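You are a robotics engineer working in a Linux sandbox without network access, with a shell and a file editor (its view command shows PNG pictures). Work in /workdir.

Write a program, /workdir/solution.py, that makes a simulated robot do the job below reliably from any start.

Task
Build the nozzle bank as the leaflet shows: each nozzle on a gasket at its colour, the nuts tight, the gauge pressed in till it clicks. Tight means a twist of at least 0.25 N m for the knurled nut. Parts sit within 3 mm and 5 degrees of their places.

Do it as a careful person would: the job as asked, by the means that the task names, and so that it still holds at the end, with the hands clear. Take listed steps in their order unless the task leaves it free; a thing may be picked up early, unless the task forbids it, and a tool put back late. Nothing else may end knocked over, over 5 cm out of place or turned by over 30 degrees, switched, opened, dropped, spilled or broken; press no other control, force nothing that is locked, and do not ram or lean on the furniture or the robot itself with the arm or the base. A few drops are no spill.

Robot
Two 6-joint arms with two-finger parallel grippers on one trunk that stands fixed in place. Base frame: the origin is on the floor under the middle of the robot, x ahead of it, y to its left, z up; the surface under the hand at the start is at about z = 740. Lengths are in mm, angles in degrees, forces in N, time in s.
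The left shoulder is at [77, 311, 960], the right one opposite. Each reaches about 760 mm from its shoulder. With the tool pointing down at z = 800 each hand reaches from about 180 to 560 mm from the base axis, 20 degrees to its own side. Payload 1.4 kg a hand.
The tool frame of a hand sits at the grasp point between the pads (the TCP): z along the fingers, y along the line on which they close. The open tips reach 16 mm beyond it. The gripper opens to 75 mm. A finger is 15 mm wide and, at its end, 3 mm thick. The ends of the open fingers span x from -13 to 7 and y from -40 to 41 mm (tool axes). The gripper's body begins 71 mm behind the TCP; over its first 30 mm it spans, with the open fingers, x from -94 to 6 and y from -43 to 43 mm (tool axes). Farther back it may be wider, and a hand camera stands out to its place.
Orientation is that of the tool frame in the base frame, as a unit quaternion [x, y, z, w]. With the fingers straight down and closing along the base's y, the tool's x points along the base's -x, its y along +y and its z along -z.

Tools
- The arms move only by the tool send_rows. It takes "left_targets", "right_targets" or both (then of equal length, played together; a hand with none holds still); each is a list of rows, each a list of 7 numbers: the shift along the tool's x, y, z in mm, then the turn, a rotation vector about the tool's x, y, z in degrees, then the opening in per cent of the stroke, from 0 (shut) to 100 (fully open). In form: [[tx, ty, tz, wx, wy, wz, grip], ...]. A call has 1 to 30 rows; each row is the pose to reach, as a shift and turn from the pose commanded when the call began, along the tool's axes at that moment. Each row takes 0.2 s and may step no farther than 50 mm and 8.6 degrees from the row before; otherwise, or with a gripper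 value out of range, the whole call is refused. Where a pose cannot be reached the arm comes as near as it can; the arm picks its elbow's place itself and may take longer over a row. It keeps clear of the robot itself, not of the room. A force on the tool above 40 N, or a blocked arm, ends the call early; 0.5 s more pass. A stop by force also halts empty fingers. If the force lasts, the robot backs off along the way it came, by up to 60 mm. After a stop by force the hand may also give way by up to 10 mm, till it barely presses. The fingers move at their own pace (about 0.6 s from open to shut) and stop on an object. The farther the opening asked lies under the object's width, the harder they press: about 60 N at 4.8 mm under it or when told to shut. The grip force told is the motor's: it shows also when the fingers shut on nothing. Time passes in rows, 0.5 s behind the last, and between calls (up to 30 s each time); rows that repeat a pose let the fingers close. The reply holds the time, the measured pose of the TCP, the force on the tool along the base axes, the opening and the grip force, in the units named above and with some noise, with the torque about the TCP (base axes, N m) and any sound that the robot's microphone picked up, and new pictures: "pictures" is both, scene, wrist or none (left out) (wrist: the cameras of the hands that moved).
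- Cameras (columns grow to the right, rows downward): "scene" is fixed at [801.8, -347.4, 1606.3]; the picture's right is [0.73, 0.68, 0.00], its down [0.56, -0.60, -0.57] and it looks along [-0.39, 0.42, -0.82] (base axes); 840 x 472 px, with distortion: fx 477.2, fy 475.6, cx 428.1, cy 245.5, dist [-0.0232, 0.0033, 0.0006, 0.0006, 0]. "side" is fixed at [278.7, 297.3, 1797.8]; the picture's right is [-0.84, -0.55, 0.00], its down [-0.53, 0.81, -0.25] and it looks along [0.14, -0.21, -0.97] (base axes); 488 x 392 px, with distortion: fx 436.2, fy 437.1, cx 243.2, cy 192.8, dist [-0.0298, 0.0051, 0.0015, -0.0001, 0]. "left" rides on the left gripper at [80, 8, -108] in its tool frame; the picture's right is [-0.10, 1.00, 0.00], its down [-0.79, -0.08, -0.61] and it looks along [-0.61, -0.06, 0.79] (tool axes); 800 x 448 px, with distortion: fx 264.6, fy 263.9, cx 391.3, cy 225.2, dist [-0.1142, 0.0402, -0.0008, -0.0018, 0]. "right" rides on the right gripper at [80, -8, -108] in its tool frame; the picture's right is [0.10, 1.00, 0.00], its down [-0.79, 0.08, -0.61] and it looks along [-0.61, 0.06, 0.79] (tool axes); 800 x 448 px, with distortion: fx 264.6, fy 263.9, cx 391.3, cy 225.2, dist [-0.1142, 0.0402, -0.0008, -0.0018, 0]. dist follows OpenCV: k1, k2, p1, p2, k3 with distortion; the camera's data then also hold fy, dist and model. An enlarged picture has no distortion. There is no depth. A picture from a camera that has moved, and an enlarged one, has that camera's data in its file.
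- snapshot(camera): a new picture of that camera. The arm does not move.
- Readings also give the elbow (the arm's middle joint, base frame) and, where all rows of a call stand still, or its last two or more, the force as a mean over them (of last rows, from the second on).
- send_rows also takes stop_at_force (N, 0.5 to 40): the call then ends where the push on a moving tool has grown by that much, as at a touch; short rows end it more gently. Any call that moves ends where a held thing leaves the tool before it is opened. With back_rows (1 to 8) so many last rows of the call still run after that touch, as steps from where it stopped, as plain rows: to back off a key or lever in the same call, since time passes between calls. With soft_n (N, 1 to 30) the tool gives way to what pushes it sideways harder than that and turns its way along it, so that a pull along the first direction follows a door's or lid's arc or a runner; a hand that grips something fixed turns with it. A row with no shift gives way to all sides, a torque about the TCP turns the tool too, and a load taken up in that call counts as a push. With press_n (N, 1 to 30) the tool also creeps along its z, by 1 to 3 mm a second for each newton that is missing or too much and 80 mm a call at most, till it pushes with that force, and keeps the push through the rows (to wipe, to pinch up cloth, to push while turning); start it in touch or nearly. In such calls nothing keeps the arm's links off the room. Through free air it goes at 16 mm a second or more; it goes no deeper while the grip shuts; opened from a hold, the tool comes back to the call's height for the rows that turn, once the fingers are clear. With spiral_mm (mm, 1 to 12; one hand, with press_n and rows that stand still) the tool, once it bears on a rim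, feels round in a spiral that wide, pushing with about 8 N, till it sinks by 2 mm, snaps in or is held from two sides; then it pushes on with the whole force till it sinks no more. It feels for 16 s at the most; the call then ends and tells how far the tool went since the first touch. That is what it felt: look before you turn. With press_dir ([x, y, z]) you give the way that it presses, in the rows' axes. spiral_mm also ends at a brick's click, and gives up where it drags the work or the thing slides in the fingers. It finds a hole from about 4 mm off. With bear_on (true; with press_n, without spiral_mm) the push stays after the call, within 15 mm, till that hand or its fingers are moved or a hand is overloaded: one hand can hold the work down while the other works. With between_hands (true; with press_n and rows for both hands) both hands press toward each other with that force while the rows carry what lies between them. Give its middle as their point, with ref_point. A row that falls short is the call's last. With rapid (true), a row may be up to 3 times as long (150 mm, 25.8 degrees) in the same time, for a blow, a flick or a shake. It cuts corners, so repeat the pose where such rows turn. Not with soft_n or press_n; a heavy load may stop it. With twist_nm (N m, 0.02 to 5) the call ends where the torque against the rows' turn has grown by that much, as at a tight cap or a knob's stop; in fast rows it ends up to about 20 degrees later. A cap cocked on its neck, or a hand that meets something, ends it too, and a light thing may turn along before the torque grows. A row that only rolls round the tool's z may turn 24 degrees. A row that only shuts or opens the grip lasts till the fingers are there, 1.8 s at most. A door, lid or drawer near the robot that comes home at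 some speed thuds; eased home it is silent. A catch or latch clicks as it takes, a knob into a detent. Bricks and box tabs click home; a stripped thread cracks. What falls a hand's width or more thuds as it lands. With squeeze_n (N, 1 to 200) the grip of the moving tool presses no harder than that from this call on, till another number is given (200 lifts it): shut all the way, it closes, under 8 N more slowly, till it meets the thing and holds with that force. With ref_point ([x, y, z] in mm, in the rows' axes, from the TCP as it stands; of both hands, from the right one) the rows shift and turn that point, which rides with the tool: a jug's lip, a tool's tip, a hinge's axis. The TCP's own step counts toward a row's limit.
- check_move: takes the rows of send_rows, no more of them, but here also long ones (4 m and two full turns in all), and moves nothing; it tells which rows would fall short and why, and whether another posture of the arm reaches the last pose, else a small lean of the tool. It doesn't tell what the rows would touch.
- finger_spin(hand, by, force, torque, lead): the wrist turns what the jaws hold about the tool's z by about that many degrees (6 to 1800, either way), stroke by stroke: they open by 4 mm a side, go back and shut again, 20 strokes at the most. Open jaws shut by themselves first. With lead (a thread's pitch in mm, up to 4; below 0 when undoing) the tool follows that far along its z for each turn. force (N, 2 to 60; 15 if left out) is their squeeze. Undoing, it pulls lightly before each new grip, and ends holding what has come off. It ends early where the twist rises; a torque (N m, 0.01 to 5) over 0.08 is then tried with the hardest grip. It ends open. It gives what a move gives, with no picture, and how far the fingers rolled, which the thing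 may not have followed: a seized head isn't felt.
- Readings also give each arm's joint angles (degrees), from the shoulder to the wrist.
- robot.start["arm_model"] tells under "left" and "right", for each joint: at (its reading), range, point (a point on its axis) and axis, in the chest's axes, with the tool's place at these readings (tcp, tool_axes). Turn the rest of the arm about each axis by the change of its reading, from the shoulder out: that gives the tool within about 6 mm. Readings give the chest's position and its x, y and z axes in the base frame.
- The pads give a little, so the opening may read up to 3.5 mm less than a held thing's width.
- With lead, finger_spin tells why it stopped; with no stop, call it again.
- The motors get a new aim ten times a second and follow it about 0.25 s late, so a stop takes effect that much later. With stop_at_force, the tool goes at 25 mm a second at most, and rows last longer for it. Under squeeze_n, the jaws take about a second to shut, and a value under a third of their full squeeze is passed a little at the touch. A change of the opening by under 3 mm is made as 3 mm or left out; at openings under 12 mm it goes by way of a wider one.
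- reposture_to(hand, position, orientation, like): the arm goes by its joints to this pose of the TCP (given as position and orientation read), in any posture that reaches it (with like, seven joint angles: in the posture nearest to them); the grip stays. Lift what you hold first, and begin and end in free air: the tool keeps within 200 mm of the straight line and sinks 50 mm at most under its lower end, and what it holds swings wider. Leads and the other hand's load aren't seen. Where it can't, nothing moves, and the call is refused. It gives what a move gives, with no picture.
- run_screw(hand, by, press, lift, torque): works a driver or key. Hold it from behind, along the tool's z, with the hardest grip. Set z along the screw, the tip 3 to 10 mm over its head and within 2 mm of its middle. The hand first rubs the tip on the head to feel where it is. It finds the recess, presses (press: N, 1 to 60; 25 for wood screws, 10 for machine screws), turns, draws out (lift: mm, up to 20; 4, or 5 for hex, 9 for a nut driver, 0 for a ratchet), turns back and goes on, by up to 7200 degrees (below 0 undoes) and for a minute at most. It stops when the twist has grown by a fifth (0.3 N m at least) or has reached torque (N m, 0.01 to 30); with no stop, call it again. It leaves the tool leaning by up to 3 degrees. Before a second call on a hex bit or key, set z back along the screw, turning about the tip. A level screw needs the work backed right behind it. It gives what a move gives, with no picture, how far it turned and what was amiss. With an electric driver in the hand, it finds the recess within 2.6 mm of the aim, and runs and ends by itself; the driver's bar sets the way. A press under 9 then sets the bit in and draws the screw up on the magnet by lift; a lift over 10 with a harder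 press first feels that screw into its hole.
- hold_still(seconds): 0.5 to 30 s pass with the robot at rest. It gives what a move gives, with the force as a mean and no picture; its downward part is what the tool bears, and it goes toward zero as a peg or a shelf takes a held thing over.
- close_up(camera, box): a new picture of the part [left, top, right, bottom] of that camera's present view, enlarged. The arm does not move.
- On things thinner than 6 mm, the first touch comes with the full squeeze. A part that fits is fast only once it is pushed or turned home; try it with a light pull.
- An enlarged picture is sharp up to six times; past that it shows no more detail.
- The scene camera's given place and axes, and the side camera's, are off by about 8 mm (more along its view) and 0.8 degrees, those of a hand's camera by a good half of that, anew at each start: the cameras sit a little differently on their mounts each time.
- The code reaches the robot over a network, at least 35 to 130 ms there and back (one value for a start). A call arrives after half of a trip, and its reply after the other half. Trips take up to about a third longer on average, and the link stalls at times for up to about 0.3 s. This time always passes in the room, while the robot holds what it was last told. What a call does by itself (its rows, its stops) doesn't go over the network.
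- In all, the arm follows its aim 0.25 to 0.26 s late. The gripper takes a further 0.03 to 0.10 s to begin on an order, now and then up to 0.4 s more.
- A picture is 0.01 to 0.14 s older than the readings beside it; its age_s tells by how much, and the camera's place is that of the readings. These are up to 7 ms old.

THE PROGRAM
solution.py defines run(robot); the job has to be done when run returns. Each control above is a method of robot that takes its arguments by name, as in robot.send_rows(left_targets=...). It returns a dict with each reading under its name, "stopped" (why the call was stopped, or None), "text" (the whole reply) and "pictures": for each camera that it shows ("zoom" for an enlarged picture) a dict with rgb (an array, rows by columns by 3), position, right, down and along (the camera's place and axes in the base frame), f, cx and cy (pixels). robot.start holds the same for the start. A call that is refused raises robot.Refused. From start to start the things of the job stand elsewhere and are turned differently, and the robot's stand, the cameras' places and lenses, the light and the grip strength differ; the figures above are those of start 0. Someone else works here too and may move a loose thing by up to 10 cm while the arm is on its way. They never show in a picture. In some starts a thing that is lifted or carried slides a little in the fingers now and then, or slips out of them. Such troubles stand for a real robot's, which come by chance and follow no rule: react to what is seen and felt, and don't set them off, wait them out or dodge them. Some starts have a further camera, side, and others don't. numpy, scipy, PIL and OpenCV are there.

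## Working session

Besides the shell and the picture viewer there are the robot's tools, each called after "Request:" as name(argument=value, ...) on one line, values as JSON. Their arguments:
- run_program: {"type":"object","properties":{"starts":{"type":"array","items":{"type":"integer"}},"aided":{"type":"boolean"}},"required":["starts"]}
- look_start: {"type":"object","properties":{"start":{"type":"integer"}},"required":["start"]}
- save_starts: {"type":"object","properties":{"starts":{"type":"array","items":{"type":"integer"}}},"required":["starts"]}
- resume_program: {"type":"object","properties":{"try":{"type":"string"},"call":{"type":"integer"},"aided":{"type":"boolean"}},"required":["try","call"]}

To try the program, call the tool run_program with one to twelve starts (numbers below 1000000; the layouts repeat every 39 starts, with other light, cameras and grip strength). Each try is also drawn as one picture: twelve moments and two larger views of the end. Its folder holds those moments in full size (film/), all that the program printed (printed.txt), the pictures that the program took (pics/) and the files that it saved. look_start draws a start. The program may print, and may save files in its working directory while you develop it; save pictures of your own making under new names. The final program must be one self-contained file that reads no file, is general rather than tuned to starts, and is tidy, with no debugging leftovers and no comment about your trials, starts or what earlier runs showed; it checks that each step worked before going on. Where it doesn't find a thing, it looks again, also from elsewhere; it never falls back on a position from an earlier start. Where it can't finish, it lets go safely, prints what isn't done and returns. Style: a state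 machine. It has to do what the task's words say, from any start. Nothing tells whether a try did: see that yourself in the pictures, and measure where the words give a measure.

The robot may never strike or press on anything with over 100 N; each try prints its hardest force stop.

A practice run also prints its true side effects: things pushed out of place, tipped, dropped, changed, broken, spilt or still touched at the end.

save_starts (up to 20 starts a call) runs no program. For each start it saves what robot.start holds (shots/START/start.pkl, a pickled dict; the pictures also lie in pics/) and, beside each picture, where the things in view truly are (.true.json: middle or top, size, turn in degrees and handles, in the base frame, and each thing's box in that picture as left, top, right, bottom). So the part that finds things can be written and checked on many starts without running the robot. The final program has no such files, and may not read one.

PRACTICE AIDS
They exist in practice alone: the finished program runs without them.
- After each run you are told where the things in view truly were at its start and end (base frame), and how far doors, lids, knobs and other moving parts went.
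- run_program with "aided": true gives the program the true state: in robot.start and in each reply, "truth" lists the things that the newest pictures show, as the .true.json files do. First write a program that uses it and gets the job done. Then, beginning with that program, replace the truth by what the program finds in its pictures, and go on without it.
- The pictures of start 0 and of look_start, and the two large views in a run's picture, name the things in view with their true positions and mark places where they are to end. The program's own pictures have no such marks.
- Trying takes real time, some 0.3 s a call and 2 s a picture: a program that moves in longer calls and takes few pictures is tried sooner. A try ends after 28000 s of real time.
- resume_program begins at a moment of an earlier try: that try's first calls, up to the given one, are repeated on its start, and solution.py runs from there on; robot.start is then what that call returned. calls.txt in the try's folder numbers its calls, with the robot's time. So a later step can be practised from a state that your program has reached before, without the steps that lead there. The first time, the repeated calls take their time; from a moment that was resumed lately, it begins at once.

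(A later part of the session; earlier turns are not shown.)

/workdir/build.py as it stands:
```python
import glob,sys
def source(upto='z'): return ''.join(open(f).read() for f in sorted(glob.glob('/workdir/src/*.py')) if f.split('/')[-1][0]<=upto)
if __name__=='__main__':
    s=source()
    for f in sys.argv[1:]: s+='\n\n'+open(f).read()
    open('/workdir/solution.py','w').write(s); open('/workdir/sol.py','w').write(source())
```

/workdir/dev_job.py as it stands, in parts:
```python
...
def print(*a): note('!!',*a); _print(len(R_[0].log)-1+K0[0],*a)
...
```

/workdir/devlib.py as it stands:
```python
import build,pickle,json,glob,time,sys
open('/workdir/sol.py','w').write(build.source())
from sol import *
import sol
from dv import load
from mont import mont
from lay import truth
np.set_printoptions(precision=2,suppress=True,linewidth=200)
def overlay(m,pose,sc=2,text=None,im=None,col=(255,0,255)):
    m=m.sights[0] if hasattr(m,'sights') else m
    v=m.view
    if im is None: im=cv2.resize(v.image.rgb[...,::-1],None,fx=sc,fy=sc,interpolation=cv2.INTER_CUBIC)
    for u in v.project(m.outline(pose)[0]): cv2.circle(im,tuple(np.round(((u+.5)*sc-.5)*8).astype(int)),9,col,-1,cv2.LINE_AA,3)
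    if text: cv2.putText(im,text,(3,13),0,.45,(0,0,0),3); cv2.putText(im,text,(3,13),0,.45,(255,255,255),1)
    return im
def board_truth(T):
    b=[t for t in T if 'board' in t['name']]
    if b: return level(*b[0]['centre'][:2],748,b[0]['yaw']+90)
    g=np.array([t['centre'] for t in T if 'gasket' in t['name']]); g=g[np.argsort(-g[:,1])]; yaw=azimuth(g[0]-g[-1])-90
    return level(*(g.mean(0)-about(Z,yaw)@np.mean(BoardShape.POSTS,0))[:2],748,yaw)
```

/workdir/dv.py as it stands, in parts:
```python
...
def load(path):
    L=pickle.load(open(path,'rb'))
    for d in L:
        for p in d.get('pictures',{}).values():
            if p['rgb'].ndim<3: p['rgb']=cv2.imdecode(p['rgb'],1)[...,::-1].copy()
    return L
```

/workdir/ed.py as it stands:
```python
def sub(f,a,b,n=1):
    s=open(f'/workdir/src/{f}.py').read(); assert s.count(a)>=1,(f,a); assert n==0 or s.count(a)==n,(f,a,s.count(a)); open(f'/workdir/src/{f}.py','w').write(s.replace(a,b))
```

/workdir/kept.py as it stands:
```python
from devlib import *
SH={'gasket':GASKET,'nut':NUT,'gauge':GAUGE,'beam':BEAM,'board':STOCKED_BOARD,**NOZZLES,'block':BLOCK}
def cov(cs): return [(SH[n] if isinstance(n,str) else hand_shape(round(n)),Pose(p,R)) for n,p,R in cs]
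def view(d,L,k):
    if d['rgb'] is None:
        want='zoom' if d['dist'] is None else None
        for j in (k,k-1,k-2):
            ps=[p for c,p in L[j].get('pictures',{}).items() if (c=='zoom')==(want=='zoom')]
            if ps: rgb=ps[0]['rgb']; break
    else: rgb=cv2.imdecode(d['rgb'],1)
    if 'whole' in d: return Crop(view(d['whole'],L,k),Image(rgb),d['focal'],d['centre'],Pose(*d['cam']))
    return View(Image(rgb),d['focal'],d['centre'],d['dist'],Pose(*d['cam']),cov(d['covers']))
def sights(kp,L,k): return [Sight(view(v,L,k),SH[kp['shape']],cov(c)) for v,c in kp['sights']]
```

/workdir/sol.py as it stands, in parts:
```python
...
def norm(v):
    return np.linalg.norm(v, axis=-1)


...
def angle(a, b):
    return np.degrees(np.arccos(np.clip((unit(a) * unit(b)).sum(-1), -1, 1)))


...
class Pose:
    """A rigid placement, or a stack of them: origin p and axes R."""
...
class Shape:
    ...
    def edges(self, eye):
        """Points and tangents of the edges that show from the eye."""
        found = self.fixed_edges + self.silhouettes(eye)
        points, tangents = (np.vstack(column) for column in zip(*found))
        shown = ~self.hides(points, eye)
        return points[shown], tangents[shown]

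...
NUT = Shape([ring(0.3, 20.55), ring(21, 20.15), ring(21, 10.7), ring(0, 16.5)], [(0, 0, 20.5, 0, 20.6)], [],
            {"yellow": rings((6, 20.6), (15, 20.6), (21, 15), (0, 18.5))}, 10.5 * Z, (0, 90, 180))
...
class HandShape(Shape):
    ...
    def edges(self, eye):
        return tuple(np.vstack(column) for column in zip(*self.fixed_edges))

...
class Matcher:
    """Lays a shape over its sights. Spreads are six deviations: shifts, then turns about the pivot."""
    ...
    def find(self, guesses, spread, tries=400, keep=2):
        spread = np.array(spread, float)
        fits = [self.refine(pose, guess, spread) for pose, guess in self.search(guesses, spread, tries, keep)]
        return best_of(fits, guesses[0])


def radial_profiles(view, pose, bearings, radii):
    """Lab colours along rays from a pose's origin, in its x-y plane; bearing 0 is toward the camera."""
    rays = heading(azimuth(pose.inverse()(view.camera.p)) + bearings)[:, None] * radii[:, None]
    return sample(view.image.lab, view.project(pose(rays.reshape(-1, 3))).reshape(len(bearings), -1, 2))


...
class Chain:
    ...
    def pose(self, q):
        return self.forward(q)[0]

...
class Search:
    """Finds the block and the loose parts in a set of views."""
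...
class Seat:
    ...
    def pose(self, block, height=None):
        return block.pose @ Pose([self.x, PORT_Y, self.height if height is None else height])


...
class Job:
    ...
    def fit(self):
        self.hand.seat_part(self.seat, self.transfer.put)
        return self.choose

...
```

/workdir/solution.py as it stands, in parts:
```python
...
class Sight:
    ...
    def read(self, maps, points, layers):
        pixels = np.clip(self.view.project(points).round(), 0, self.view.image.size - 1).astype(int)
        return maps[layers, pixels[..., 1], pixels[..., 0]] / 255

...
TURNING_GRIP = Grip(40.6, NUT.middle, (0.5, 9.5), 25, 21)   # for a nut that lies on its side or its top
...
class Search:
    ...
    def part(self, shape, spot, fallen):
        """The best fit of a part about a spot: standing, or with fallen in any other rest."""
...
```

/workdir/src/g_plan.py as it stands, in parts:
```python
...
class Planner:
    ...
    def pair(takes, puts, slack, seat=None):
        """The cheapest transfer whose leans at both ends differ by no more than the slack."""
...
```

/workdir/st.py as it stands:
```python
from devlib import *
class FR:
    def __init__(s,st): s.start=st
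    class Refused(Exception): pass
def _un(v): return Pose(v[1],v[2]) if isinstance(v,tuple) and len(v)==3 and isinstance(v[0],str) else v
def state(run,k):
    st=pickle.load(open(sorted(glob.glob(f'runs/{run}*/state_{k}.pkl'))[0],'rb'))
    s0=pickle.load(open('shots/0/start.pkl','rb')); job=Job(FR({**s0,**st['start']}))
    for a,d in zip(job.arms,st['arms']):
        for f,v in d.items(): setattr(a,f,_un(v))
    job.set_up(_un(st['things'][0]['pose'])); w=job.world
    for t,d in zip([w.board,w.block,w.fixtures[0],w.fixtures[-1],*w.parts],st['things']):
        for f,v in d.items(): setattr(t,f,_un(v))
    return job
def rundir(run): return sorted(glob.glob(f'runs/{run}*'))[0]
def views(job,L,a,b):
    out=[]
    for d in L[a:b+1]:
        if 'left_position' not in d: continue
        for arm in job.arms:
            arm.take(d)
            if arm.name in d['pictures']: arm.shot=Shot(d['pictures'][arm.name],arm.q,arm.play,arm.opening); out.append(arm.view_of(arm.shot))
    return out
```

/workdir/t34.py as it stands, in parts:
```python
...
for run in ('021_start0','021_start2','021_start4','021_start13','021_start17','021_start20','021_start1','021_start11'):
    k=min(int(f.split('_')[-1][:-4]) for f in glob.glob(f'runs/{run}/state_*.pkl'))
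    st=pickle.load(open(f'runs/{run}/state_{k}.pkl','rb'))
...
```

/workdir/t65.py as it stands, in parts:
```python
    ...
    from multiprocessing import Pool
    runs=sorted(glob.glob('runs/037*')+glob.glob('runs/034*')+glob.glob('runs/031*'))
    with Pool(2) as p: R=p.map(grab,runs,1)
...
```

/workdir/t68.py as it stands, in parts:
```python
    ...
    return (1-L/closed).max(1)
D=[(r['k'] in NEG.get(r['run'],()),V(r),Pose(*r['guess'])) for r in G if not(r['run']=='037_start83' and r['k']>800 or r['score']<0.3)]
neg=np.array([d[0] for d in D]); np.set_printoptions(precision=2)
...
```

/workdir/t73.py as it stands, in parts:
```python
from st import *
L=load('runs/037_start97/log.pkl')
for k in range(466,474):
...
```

```bash
cd /workdir; cat o1.txt; for s in 43 53 62 66; do echo == $s; grep -E "righted|nut now|TRUE|!!|grip 1[05]|insert|sits nut" runs/038_start$s/notes.txt | cut -c1-120 | awk '/righted/{printf "[%s %s %s %s] ",$1,$3,$4,$5;next}{print}'; done
```

```text
037_start86 85 missing [] 20s
   [('gasket', -118, -115, 11, 0), ('gasket', -118, -53, 11, 0), ('gasket', -118, 106, 11, 0), ('yellow nozzle', -90, 247, 21, 0), ('blue nozzle', -191, 309, 13, 0), ('green nozzle', -205, 152, 13, 0), ('red nozzle', -58, 305, 21, 0), ('nut', -34, -370, 10, 16), ('nut', -118, -252, 10, 0), ('nut', -12, -265, 10, 0), ('nut', -251, -203, 2, 0), ('gauge', -150, -170, 18, 18)]
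== 43
140   insert red True [ 0.3 -0.8  5.1]
196   insert red True [ 0.8 -0.8  0.7]
203   grip 10.5  [ 577.7 -160.   758.1] 180 tool 48
[205 True 179 109] [213 False 49 100] [218 False 88 93] 218   nut now 90 [([502.0, -217.0, 758.0], 0), ([315.0, -237.0, 750.0], 0), ([422.0, -309.0, 761.0], 90), ([589.0, -257.
218   grip 10.5  [ 411.6 -304.1  760.5] 90 tool 36
[220 True 89 34] [234 True 119 28] 269   insert red False [ 0.2 -2.9 60.6]
[272 True 108 40] 272 !! Setback: the right arm does not reach that far
[276 True 102 46] [281 True 93 51] 283   grip 10.5  [ 390.1 -297.2  760.5] 90 tool 37
[286 False 91 80] [295 False 126 86] 324   insert red False [ 0.5 -1.3 63.4]
[327 False 119 93] 360   insert red False [ 1.2 -1.  64.5]
360 !! Setback: the nut does not go on
[364 True 93 122] [369 False 87 87] 371   grip 10.5  [ 394.5 -299.   760.5] 90 tool 31
[373 False 90 84] [381 False 118 94] [386 True 1 70] 386   nut now 0 [([502.0, -217.0, 758.0], 0), ([315.0, -237.0, 750.0], 0), ([500.0, 77.0, 758.0], 180), ([589.0, -257.0,
386 TRUE PERCEPTION
387   grip 15.5  [483.4  86.3 758.6] 0 tool 0
[389 True 3 22] 389 !! Setback: the nut stands a little differently
425 !! Setback: a part has left the red port
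520   insert red True [0.2 0.  1.9]
526   grip 10.5  [482.5  84.5 758.1] 180 tool 48
[528 False 179 106] [538 False 52 94] [543 False 88 92] 543   nut now 90 [([502.0, -217.0, 758.0], 0), ([315.0, -237.0, 750.0], 0), ([417.0, 265.0, 761.0], 90), ([589.0, -257.0
543   grip 10.5  [397.7 269.9 760.5] 90 tool 48
[545 False 88 14] [554 False 139 8] [559 False 3 9] 559   nut now 0 [([502.0, -217.0, 758.0], 0), ([315.0, -237.0, 750.0], 0), ([361.0, 439.0, 750.0], 0), ([589.0, -257.0, 
559   grip 15.5  [337.7 445.7 750.5] 0 tool 0
[562 False 3 24] [571 False 179 34] 576   insert red True [-0.2 -0.2  1.2]
581   sits nut red True False
583 !! The nozzle bank is built.
== 53
102   insert yellow True [-0.1  0.2  2.7]
121   insert yellow True [-1.1  1.   1.9]
127   grip 10.5  [ 527.7 -173.7  758.1] 180 tool 30
[129 False 179 176] [141 False 23 170] [146 True 87 159] 146   nut now 90 [([411.0, -184.0, 757.0], 19), ([446.0, -315.0, 756.0], 17), ([342.0, -369.0, 761.0], 90), ([595.0, -21
146   grip 10.5  [ 349.5 -363.6  760.6] 90 tool 31
[148 False 90 84] [156 False 119 94] 180   insert yellow False [ 0.4 -1.3 65.3]
[183 False 118 94] 210   insert yellow False [ 0.5 -1.4 65.5]
210 !! Setback: the nut does not go on
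219 !! Setback: the nut is not where it was
260 !! Setback: a part has left the yellow port
316   insert yellow True [1.8 0.3 0.5]
321   grip 10.5  [ 452.9 -310.8  755. ] 165 tool 33
[323 True 166 159] [331 True 55 158] [336 True 90 157] 336   nut now 90 [([411.0, -184.0, 757.0], 19), ([451.0, -272.0, 769.0], 90), ([371.0, -351.0, 750.0], 0), ([595.0, -212
336   grip 10.5  [ 457.4 -266.5  768.7] 90 tool 36
[338 False 91 87] [346 False 119 94] [351 False 2 74] 351   nut now 0 [([411.0, -184.0, 757.0], 19), ([446.0, -276.0, 758.0], 180), ([371.0, -351.0, 750.0], 0), ([595.0, -212
351 TRUE PERCEPTION
351   grip 15.5  [ 452.8 -268.9  758.7] 0 tool 0
[353 True 3 22] 353 !! Setback: the nut stands a little differently
396   grip 15.5  [ 416.6 -178.9  756. ] 18 tool 6
[398 False 24 9] [410 False 173 26] 412   insert yellow True [-0.4 -0.   0.2]
417   sits nut yellow True False
418 !! The nozzle bank is built.
== 62
82   insert red True [-0.4 -0.3  1.3]
105   insert red True [ 0.  -0.3 -0.3]
111   grip 10.5  [594.  -83.4 758.1] 180 tool 42
[113 True 180 113] [125 False 41 104] [130 False 90 98] 130   nut now 90 [([461.0, -92.0, 757.0], 19), ([357.0, -139.0, 750.0], 0), ([448.0, -252.0, 761.0], 90), ([572.0, -169.
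130   grip 10.5  [ 457.6 -264.1  760.5] 90 tool 37
130 !! Setback: there is no free way for the right arm
132   grip 10.5  [ 457.6 -264.1  760.5] 90 tool 37
132 !! Setback: there is no free way for the right arm
134   grip 10.5  [ 457.6 -264.1  760.5] 90 tool 48
[136 True 89 14] [146 False 161 14] [151 False 178 173] 151   nut now 180 [([461.0, -92.0, 757.0], 19), ([357.0, -139.0, 750.0], 0), ([444.0, -264.0, 750.0], 180), ([572.0, -16
151   grip 10.5  [ 456.7 -276.7  750.1] 180 tool 30
[153 False 179 174] [164 False 45 169] [169 False 92 165] 169   nut now 90 [([461.0, -92.0, 757.0], 19), ([357.0, -139.0, 750.0], 0), ([445.0, -260.0, 761.0], 90), ([572.0, -169.
169   grip 10.5  [ 455.2 -275.1  760.8] 90 tool 48
[171 True 88 17] [178 False 147 3] [183 False 2 8] 183   nut now 0 [([461.0, -92.0, 757.0], 19), ([357.0, -139.0, 750.0], 0), ([447.0, -256.0, 750.0], 180), ([572.0, -169.
183 TRUE PERCEPTION
183   grip 15.5  [ 457.8 -266.5  750.5] 0 tool 0
[185 True 3 22] 185 !! Setback: the nut stands a little differently
221   grip 15.5  [ 364.  -153.9  750.5] 0 tool 6
[223 False 0 17] [233 False 175 26] 238   insert red True [ 0.1 -1.2  1.1]
243   sits nut red True False
244 !! The nozzle bank is built.
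== 66
91   insert yellow True [ 0.4 -0.7  5.1]
98 !! Setback: the yellow nozzle is not where it was
161   insert yellow True [0.2 0.5 1.9]
168   grip 10.5  [ 384.4 -255.4  758.1] 180 tool 36
[170 False 180 169] [182 False 45 168] [187 True 87 161] 187   nut now 90 [([436.0, -266.0, 769.0], 90), ([383.0, -364.0, 756.0], 19), ([543.0, -251.0, 758.0], 0), ([546.0, -317
187   grip 10.5  [ 424.1 -271.4  768.6] 90 tool 36
[189 False 91 86] [197 False 120 94] [202 True 1 70] 202   nut now 0 [([435.0, -267.0, 758.0], 180), ([383.0, -364.0, 756.0], 19), ([543.0, -251.0, 758.0], 0), ([546.0, -317
202 TRUE PERCEPTION
202   grip 15.5  [ 421.7 -271.3  758.7] 0 tool 0
[205 True 3 22] 205 !! Setback: the nut stands a little differently
207   grip 10.5  [ 421.5 -273.1  758.1] 180 tool 36
[209 False 179 170] [218 False 31 177] [223 False 91 164] 223   nut now 90 [([434.0, -264.0, 769.0], 90), ([383.0, -364.0, 756.0], 19), ([543.0, -251.0, 758.0], 0), ([546.0, -317
223   grip 10.5  [ 422.  -270.6  768.7] 90 tool 36
[225 False 91 86] [235 False 120 94] [240 False 1 72] 240   nut now 0 [([436.0, -268.0, 758.0], 0), ([383.0, -364.0, 756.0], 19), ([543.0, -251.0, 758.0], 0), ([546.0, -317.0
240   grip 15.5  [ 422.9 -273.2  758.6] 0 tool 0
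[242 False 3 22] [251 False 179 34] 253   insert yellow True [ 0.7 -0.5 -0.1]
258   sits nut yellow True False
259 !! The nozzle bank is built.
```

```bash
cd /workdir && cat > t74.py <<'E'
from st import *
from kept import *
import re
def ratio(view,pose):
    slant=angle(view.camera.p-pose(NUT.middle),pose.axis); end,edges=pose@Pose(2*NUT.middle*(slant<90)),[]
    for radius in(10.7,17):
        c=radial_profiles(view,end,np.arange(0,360,10),radius+np.arange(-1.6,1.7,0.4)); edges.append(np.median(norm(c[:,2:]-c[:,:-2]).max(1)))
    return round(float(np.log(edges[1]/edges[0])),1),round(float(slant))
def go(a):
    run,a,b,k=a
    L=load(rundir(run)+'/log.pkl'); job=state(run,k); w=job.world; V=views(job,L,a,b); del L
    s=Search(w,V); out=[]
    for n in w.nuts:
        if n.port or n.pose is None: continue
        ss=s.sights(NUT,n.pose,[n]); fit=Matcher(ss).find([n.pose],[2,2,1,1.5,1.5,0],100)
        out.append((round(n.pose.tilt),[ratio(x.view,fit.pose) for x in ss]))
    return run,k,out
J=[]
for d in sorted(glob.glob('runs/034*')+glob.glob('runs/037*')):
    k=min(int(re.findall(r'state_(\d+)',f)[0]) for f in glob.glob(d+'/state_*')); J.append((d[5:],1,k,k))
J=[('037_start86',568,606,619),('037_start100',1004,1042,1054),('037_start83',610,648,662),('037_start92',664,702,715)]+J
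from multiprocessing import Pool
with Pool(2) as p:
    for r in p.imap(go,J): print(*r,flush=True)
E
time timeout 200 python3 t74.py
```

```text
037_start86 619 [(17, [(-2.0, 22), (-1.0, 47), (-0.3, 76)]), (0, [(2.2, 35), (2.4, 30), (1.7, 39)])]
037_start100 1054 [(0, [(1.7, 42), (1.0, 48), (1.5, 37)])]
037_start83 662 [(0, [(-2.1, 31), (-1.1, 40), (-1.2, 33)]), (0, [(2.0, 41), (2.5, 29), (2.2, 31)])]
037_start92 715 [(0, [(-0.7, 48), (-0.8, 47), (-0.8, 52)]), (15, [(-1.3, 24), (-0.9, 30), (-0.5, 71)]), (10, [(1.4, 46), (1.4, 42), (0.8, 50)])]
034_start40 38 [(17, [(-2.1, 34), (-1.4, 49), (-1.0, 61)]), (14, [(-1.3, 29), (-0.6, 40), (-0.7, 48)]), (0, [(-1.8, 41), (-1.6, 34), (-0.7, 48)]), (0, [(-1.7, 31), (-1.6, 34), (-1.6, 48)])]
034_start41 38 [(0, [(-1.3, 50), (-2.3, 20), (-1.0, 20)]), (0, [(-1.4, 38), (-1.3, 39), (-1.1, 48)]), (18, [(-1.5, 26), (-0.7, 46), (-0.9, 37)]), (0, [(-1.7, 40), (-1.5, 33), (-0.6, 45)])]
034_start45 38 [(0, [(-2.0, 42), (-1.8, 43), (-1.2, 43)]), (0, [(-1.7, 32), (-1.9, 36), (-1.9, 31)]), (0, [(-1.2, 41), (-0.7, 46), (-1.1, 38)]), (0, [(-0.8, 43), (-1.1, 42), (-0.9, 50)])]
034_start46 38 [(0, [(-1.3, 41), (-1.2, 40), (-1.2, 52)]), (0, [(-1.9, 30), (-2.2, 39), (-1.0, 46)]), (0, [(-2.2, 32), (-1.0, 55), (-1.0, 18)]), (0, [(-1.8, 30), (-0.8, 44), (-1.8, 34)])]
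034_start48 38 [(14, [(-2.0, 33), (-2.3, 21), (-1.8, 42)]), (0, [(-0.6, 52), (-0.5, 49), (-0.6, 57)]), (0, [(-0.7, 46), (-1.0, 46), (-0.8, 51)]), (0, [(-2.0, 27), (-1.3, 32), (-0.8, 43)])]
034_start49 38 [(0, [(-1.5, 47), (-1.7, 21), (-1.0, 61)]), (0, [(-2.4, 30), (-1.0, 55), (-0.9, 64)]), (0, [(-1.0, 45), (-1.3, 45), (-1.6, 46)]), (0, [(-1.6, 36), (-1.9, 36), (-1.4, 49)])]
034_start50 38 [(0, [(-1.3, 42), (-2.2, 28), (-1.1, 50)]), (0, [(-2.1, 34), (-1.7, 30), (-1.8, 39)]), (0, [(-0.6, 49), (-0.7, 47), (-0.8, 55)]), (0, [(-0.6, 53), (-0.4, 56), (-0.6, 51)])]
034_start52 38 [(0, [(-2.7, 33), (-0.9, 49), (-1.7, 24)]), (0, [(-1.4, 43), (-1.7, 46), (-1.4, 30)]), (0, [(-0.9, 43), (-0.7, 49), (-0.9, 41)]), (0, [(-1.3, 35), (-1.7, 43), (-1.6, 39)])]
034_start54 38 [(0, [(-1.2, 41), (-1.2, 48), (-1.9, 23)]), (0, [(-0.9, 43), (-0.9, 40), (-0.6, 57)]), (0, [(-0.8, 37), (-0.7, 33), (-0.7, 45)]), (0, [(-0.9, 39), (-1.0, 40), (-0.8, 49)])]
034_start57 38 [(21, [(-1.1, 38), (-0.6, 61), (-0.6, 55)]), (0, [(-1.2, 47), (-1.4, 41), (-1.7, 42)]), (0, [(-2.4, 32), (-1.6, 32), (-1.8, 31)]), (0, [(-0.4, 59), (-0.6, 50), (-0.5, 57)])]
034_start59 38 [(0, [(-1.5, 38), (-1.7, 41), (-1.7, 37)]), (18, [(-1.8, 32), (-1.8, 24), (-1.1, 37)]), (0, [(-0.6, 52), (-0.5, 49), (-0.7, 59)]), (0, [(-0.6, 52), (-0.6, 54), (-0.5, 50)])]
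034_start67 38 [(0, [(-1.7, 36), (-1.3, 37), (-1.3, 51)]), (0, [(-0.6, 56), (-0.5, 54), (-0.8, 52)]), (0, [(-1.3, 40), (-1.7, 40), (-1.6, 35)]), (0, [(-1.0, 49), (-0.8, 45), (-0.9, 59)])]
037_start100 38 [(0, [(-2.6, 31), (-1.2, 35), (-1.2, 47)]), (19, [(-1.7, 26), (-1.3, 53), (-1.4, 10)]), (0, [(-1.6, 40), (-1.1, 36), (-1.3, 56)]), (0, [(-1.1, 43), (-0.8, 43), (-1.0, 51)])]
037_start102 38 [(21, [(-2.0, 34), (-1.6, 25), (-0.5, 66)]), (0, [(-1.7, 39), (-1.3, 44), (-1.5, 34)]), (0, [(-2.1, 27), (-1.1, 41), (-2.0, 29)]), (16, [(-2.5, 14), (-0.7, 70), (-0.3, 77)])]
037_start78 38 [(0, [(-0.9, 44), (-1.0, 46), (-1.1, 45)]), (0, [(-0.8, 47), (-0.9, 45), (-0.7, 56)]), (0, [(-2.3, 38), (-1.4, 39), (-1.1, 40)]), (23, [(-1.6, 37), (-1.2, 15), (-2.8, 12)])]
037_start81 38 [(13, [(-1.9, 43), (-1.2, 38), (-0.9, 51)]), (0, [(-0.8, 54), (-1.8, 21), (-0.8, 59)]), (0, [(-1.1, 37), (-1.4, 36), (-1.5, 32)]), (0, [(-2.0, 25), (-1.9, 29), (-0.6, 41)])]
037_start82 38 [(0, [(-1.2, 48), (-1.2, 58), (-1.4, 22)]), (0, [(-0.7, 51), (-0.9, 51), (-0.8, 51)]), (0, [(-1.1, 45), (-0.9, 43), (-1.1, 54)]), (0, [(-1.7, 37), (-1.7, 43), (-1.7, 40)])]
037_start83 38 [(0, [(-1.8, 33), (-1.9, 39), (-2.1, 35)]), (0, [(-1.3, 41), (-1.3, 43), (-1.5, 48)]), (0, [(-0.8, 51), (-0.6, 50), (-0.8, 57)]), (0, [(-1.4, 40), (-0.9, 35), (-0.7, 60)])]
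037_start86 38 [(0, [(-2.1, 37), (-1.6, 49), (-1.2, 35)]), (0, [(-1.6, 37), (-2.0, 37), (-1.7, 42)]), (16, [(-1.6, 36), (-1.8, 27), (-1.0, 40)]), (0, [(-0.9, 46), (-1.0, 49), (-1.1, 46)])]
037_start90 38 [(0, [(-2.3, 43), (-1.2, 54), (-1.0, 59)]), (0, [(-1.1, 38), (-0.8, 36), (-0.6, 66)]), (0, [(-0.8, 43), (-0.8, 44), (-0.6, 37)]), (0, [(-1.5, 33), (-1.2, 40), (-0.9, 29)])]
037_start92 38 [(0, [(-0.9, 44), (-1.0, 43), (-1.1, 40)]), (19, [(-2.0, 41), (-1.9, 36), (-1.2, 37)]), (15, [(-1.5, 28), (-0.9, 32), (-0.5, 53)]), (0, [(-0.7, 49), (-0.7, 48), (-0.6, 53)])]
037_start94 38 [(17, [(-1.5, 33), (-1.4, 50), (-1.0, 62)]), (0, [(-1.0, 39), (-1.4, 38), (-1.5, 32)]), (0, [(-1.6, 36), (-1.9, 47), (-0.9, 49)]), (0, [(-0.9, 41), (-1.1, 41), (-0.9, 48)])]
037_start95 38 [(20, [(-2.2, 29), (-2.2, 21), (-2.7, 28)]), (22, [(-1.0, 51), (-1.1, 40), (-0.4, 75)]), (0, [(-0.6, 51), (-0.6, 48), (-0.5, 57)]), (0, [(-1.9, 28), (-2.0, 27), (-1.1, 42)])]
037_start97 38 [(0, [(-1.8, 30), (-1.9, 39), (-0.9, 46)]), (0, [(-0.9, 47), (-0.9, 47), (-0.9, 52)]), (0, [(-2.0, 34), (-1.1, 49), (-1.1, 31)]), (0, [(-1.6, 39), (-1.1, 55), (-0.9, 28)])]
real	0m31.824s
user	0m54.143s
sys	0m3.551s
```

```bash
cd /workdir && grep -n "def transfer_by_grip" -A45 src/g_plan.py
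```

```text
170:    def transfer_by_grip(self, part, seat, avoid):
171-        """Brings the part to its seat, or to a better stand first; with no seat, out of the way."""
172-        takes = self.holds(part, part.pose)
173-        if not any(map(len, takes)):
174-            return None
175-        goal = self.holds_at(part, seat) if seat else None
176-        direct = self.pair(takes, goal, 0, seat) if seat else None
177-        if direct and direct.cost < 9:
178-            return direct
179-        slack = 0 if part.shape is GAUGE else 13
180-        spots, stands = self.free_spots(part, avoid), []
181-        for spot in spots:
182-            stands.append(self.holds(part, self.world.rest(part.shape, spot)))
183-            first = self.pair(takes, stands[-1], slack)
184-            second = self.pair(stands[-1], goal, 0) if seat else first
185-            if first and second and (not direct or max(first.cost, second.cost) < direct.cost - 1.5):
186-                return first
187-        if direct or part.pose.tilt < 30:
188-            return direct
189-        for spot, tilt, towards in product(spots[:4], part.shape.rests[1:], range(0, 360, 45)):
190-            lying = self.holds(part, self.world.rest(part.shape, spot, tilt, towards))
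191-            first = self.pair(takes, lying, 13)
192-            if first and (not seat or any(self.pair(lying, stand, slack) for stand in stands)):
193-                return first
194-        return None
195-
196-    def pushes(self, part):
197-        """The free ways to push a part: the spot behind it, the direction, and a cost.
198-
199-        Those that end in the open, or nearer to an end of the block, cost less.
200-        """
201-        world, hull = self.world, part.pose(part.shape.hull)
202-        others, floor = world.things([part, world.board]) + world.fixtures, hull[:, 2].min() + 2
203-        for way, aside in product(heading(world.block.pose.yaw + np.arange(0, 360, 15)), (0, -7, 7)):
204-            rooms = world.room(hull + np.outer(np.linspace(0, NUDGE - 10, 7), way)[:, None], others)
205-            behind = part.middle + (((hull - part.middle) @ way).min() - 13) * way + aside * np.cross(Z, way)
206-            behind[2], end = floor, part.middle + NUDGE * way
207-            free = rooms.min() > min(rooms[0], 0) - 1 and world.ground(end, 15) < floor
208-            if free and world.room(behind[None], others) > 2:
209-                yield behind, way, abs(aside) / 3 - rooms[-1] / 4 - abs(world.block.pose.inverse()(end)[0]) / 8
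210-
211-    def nudge(self, part):
212-        """The best push with the fingertips for a part that cannot be gripped where it lies."""
213-        part.grip, found = FINGERTIPS, []
214-        for (behind, way, cost), arm, roll in product(self.pushes(part), self.arms, (0, -18, 18)):
215-            holds = Holds(self.world, arm, part, Pose(behind, about(way, roll)))
```

```bash
cd /workdir && grep -n "def nut_is_reversed" -B32 -A40 src/c_vision.py; grep -n "TURNING_GRIP" src/*.py
```

```text
266-                information = trust * (slopes.T * robust) @ slopes
267-                step = np.linalg.solve(information + hold, trust * slopes.T @ (robust * offsets) - hold @ drift)
268-            pose = pose.moved(step, pivot)
269-        score = (weights * np.exp(-0.5 * ((offsets - slopes @ step) / 0.8) ** 2)).sum() / (len(offsets) + 12)
270-        colours = np.concatenate([sight.colours(pose) for sight in self.sights])
271-        if len(colours) > 3:
272-            score *= 1 - self.colour_weight * ramp(colours.mean(), 0.6, 0)
273-        return Fit(pose, score, max(shown), information)
274-
275-    def find(self, guesses, spread, tries=400, keep=2):
276-        spread = np.array(spread, float)
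277-        fits = [self.refine(pose, guess, spread) for pose, guess in self.search(guesses, spread, tries, keep)]
278-        return best_of(fits, guesses[0])
279-
280-
281-def radial_profiles(view, pose, bearings, radii):
282-    """Lab colours along rays from a pose's origin, in its x-y plane; bearing 0 is toward the camera."""
283-    rays = heading(azimuth(pose.inverse()(view.camera.p)) + bearings)[:, None] * radii[:, None]
284-    return sample(view.image.lab, view.project(pose(rays.reshape(-1, 3))).reshape(len(bearings), -1, 2))
285-
286-
287-def gasket_shows(view, pose):
288-    """Whether a gasket lies there: it leaves a dark slit beside the spigot, and hides the boss's dark far rim."""
289-    def dark_lines(bearings, radii):
290-        light = radial_profiles(view, pose @ Pose(3.5 * Z), bearings, radii)[..., 0].copy()
291-        return (1 - light / cv2.morphologyEx(light, cv2.MORPH_CLOSE, np.ones((1, 5))).clip(1)).max(1)
292-
293-    slit = max(dark_lines(side * np.arange(60, 101, 8), np.arange(5, 10, 0.25)).mean() for side in (-1, 1))
294-    rim = np.percentile(dark_lines(np.arange(140, 221, 8), np.arange(11, 16.3, 0.25)), 25)
295-    return slit - rim > 0.08 and view.shows(pose(rings((3.5, 14)))).mean() > 0.85
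296-
297-
298:def nut_is_reversed(view, pose):
299-    """Whether a nut lies the other way round than in this pose, going by the width of the hole in its near end."""
300-    slant = angle(view.camera.p - pose(NUT.middle), pose.axis)
301-    if not 18 < abs(slant - 90) < 78:
302-        return False
303-    end, edges = pose @ Pose(2 * NUT.middle * (slant < 90)), []
304-    for radius in (10.7, 17):
305-        colours = radial_profiles(view, end, np.arange(0, 360, 10), radius + np.arange(-1.6, 1.7, 0.4))
306-        edges.append(np.median(norm(colours[:, 2:] - colours[:, :-2]).max(1)))
307-    due, undue = edges if slant < 90 else edges[::-1]
308-    return undue > 1.3 * due
309-
310-
311-def righted(sight, pose):
312-    """A fitted pose, turned over where the outline was right but the part lies the other way round."""
313-    reverse = sight.shape is NUT and nut_is_reversed(sight.view, pose)
314-    return pose @ Pose(2 * NUT.middle, about(X, 180)) if reverse else pose
315-
316-
317-def best_of(fits, otherwise=None):
318-    return max(fits, key=lambda fit: fit.score, default=Fit(otherwise))
319-
320-
321-def find_board(view):
322-    """The board's pose from a fixed camera: a blue rectangle on the pale table."""
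323-    cell, xs, ys = 4, np.arange(100, 1050, 4), np.arange(-700, 750, 4)
324-    image, shown = view.plan(xs, ys, BOARD_Z)
325-    (red, blue), light = image.chroma, image.lab[..., 0]
326-    evidence = ramp(blue - red, 0.2, 0.35) * (blue > 0.05) - (blue - red < 0.15) * ramp(light, 30, 45) * (red < 0)
327-    evidence, half = (evidence * shown).astype(np.float32), 105
328-    cells, best = grid(*[np.arange(-half, half + 1) * cell] * 2, [0]), (-np.inf, None)
329-    for yaw in range(-24, 25, 2):
330-        outside = (abs(cells @ about(Z, yaw)) - BoardShape.HALF).max(1).reshape(2 * half + 1, -1)
331-        pattern = np.where(outside <= 0, 1, -1.0 * (outside < 40)).astype(np.float32)
332-        match = cv2.filter2D(evidence, -1, pattern, borderType=cv2.BORDER_CONSTANT)
333-        i, j = np.unravel_index(match.argmax(), match.shape)
334-        if match[i, j] > best[0]:
335-            best = match[i, j], level(xs[i], ys[j], BOARD_Z, yaw)
336-    return Matcher([Sight(view, STOCKED_BOARD)]).find([best[1]], [8, 8, 4, 0.4, 0.4, 1.2], 1500, 1)
src/e_world.py:31:TURNING_GRIP = Grip(40.6, NUT.middle, (0.5, 9.5), 25, 21)   # for a nut that lies on its side or its top
src/e_world.py:54:        return [TURNING_GRIP if self.shape is NUT and self.pose.tilt > 45 else GRIPS[self.shape]]
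```

```bash
cd /workdir && cp -r src src_bak11 && python3 - <<'EOF'
from ed import sub
sub('g_plan', """        direct = self.pair(takes, goal, 0, seat) if seat else None
        if direct and direct.cost < 9:""", """        direct = self.pair(takes, goal, 0, seat) if seat and part.grip is not TURNING_GRIP else None
        if direct and direct.cost < 9:""")
sub('c_vision', """    due, undue = edges if slant < 90 else edges[::-1]
    return undue > 1.3 * due
""", """    narrow, wide = edges
    return wide > 1.3 * narrow if slant < 90 else slant < 164 and narrow > 2 * wide
""")
EOF
python3 build.py && awk 'length>120' solution.py | wc -l && python3 -c "import ast;ast.parse(open('solution.py').read())" && wc -l solution.py && grep -n -i "debug\|note(\|dev_\|truth\|open(" solution.py | head; sed -n 150,170p src/g_plan.py; time python3 t71.py nut 4 0
```

```text
0
2398 solution.py
1503:        return cheapest(found) or self.into_the_open(part, avoid)
1505:    def into_the_open(self, part, avoid):
            transfer = self.transfer_by_grip(part, seat, avoid)
            if transfer:
                found.append(transfer._replace(cost=transfer.cost + 3 * (part.grip is not part.grips[0])))
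                if found[-1].cost < 10:
                    break
        return cheapest(found) or self.into_the_open(part, avoid)

    def into_the_open(self, part, avoid):
        """Moves a part, lying as it lies, to a place where it can be taken properly."""
        if part.shape not in ROUGH_GRIPS:
            return None
        part.grip, as_if_upright = ROUGH_GRIPS[part.shape], Pose(part.middle - part.shape.middle)
        takes = self.holds(part, as_if_upright)
        for spot in self.free_spots(part, avoid) if any(map(len, takes)) else []:
            shift = self.world.rest(part.shape, spot, part.pose.tilt)(part.shape.middle) - part.middle
            transfer = norm(shift) > 50 and self.pair(takes, self.holds(part, as_if_upright.shifted(shift)), 0)
            if transfer:
                return transfer
        return None

    def transfer_by_grip(self, part, seat, avoid):
0 nut 180 tw -51 [ 196. -162.  750.] brd [-372. -217.] blk [180. -42.] [('block', 0)] FAIL 1s
0 nut 180 tw 152 [288.  70. 750.] brd [-280.   15.] blk [-68. -53.] [('block', 0)] FAIL 1s
nut Counter({True: 2, False: 2, 'rough': 1, 'alt': 0})
real	0m45.835s
user	0m46.438s
sys	0m0.624s
```

```bash
cd /workdir && (python3 -m pyflakes solution.py 2>&1 | head -5); python3 -c "
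import importlib.util,time
t=time.time()
s=importlib.util.spec_from_file_location('solution','solution.py');m=importlib.util.module_from_spec(s);s.loader.exec_module(m);print('ok',time.time()-t, m.run)
import dis,builtins,types
def names(code):
    for i in dis.get_instructions(code):
        if i.opname in('LOAD_GLOBAL',): yield i.argval
    for c in code.co_consts:
        if isinstance(c,types.CodeType): yield from names(c)
code=compile(open('solution.py').read(),'s','exec')
print({n for n in names(code) if not hasattr(m,n) and not hasattr(builtins,n)})
"; tail -60 solution.py; cp solution.py final_v1.py
```

```text
python3.13: No module named pyflakes
ok 0.3018922805786133 <function run at 0x7f4c28c0b740>
set()
        self.world.doubts += [part.middle for part in free]
        self.part, self.transfer = free[0], self.planner.nudge(free[0])
        if not self.transfer:
            raise Lost(f"there is no way to take the {self.part.name}")
        return self.nudge

    def nudge(self):
        self.use(self.transfer.arm).nudge(self.part, self.transfer.take, self.transfer.put)
        return self.survey

    def pick(self):
        self.part.grip = self.transfer.grip
        self.use(self.transfer.arm).pick(self.part, self.transfer.take)
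        return self.fit if self.transfer.seat else self.set_down

    def set_down(self):
        self.hand.set_down(self.transfer.put)
        return self.choose

    def fit(self):
        self.hand.seat_part(self.seat, self.transfer.put)
        return self.choose

    def tighten(self):
        self.part.grip = GRIPS[NUT]
        stroke = self.planner.spin(self.part)
        if not stroke:
            raise Lost("there is no room to turn the nut")
        self.use(stroke[0]).tighten(self.part, *stroke[1:])
        return self.choose

    def recover(self):
        """Frees the hand that was at work. What it holds is put away, or failing that put down."""
        hand, arm = self.hand, self.hand.arm
        self.recoveries += 1
        if hand.holding() and self.recoveries < 4:
            tool = self.recoveries == 1 and arm.held.shape is not BLOCK and self.planner.put_away(arm)
            if tool:
                arm.back_off(self.world.way_out(arm.held))
                hand.set_down(tool)
            else:
                self.lost |= arm.held.shape is not BLOCK
                hand.put_down_here()
        else:
            if arm.held:
                self.lost = True
                hand.let_go()
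            elif arm.grip == 0:
                arm.set_opening(arm.opening + 13)
        arm.back_off(30 if arm.tool.p[2] < 850 else 2)
        self.recoveries = 0
        return self.finish if self.out_of_tries() else self.survey if self.lost else self.choose

    def finish(self):
        for self.hand in self.hands:
            self.hand.park()


def run(robot):
    Job(robot).run()
```

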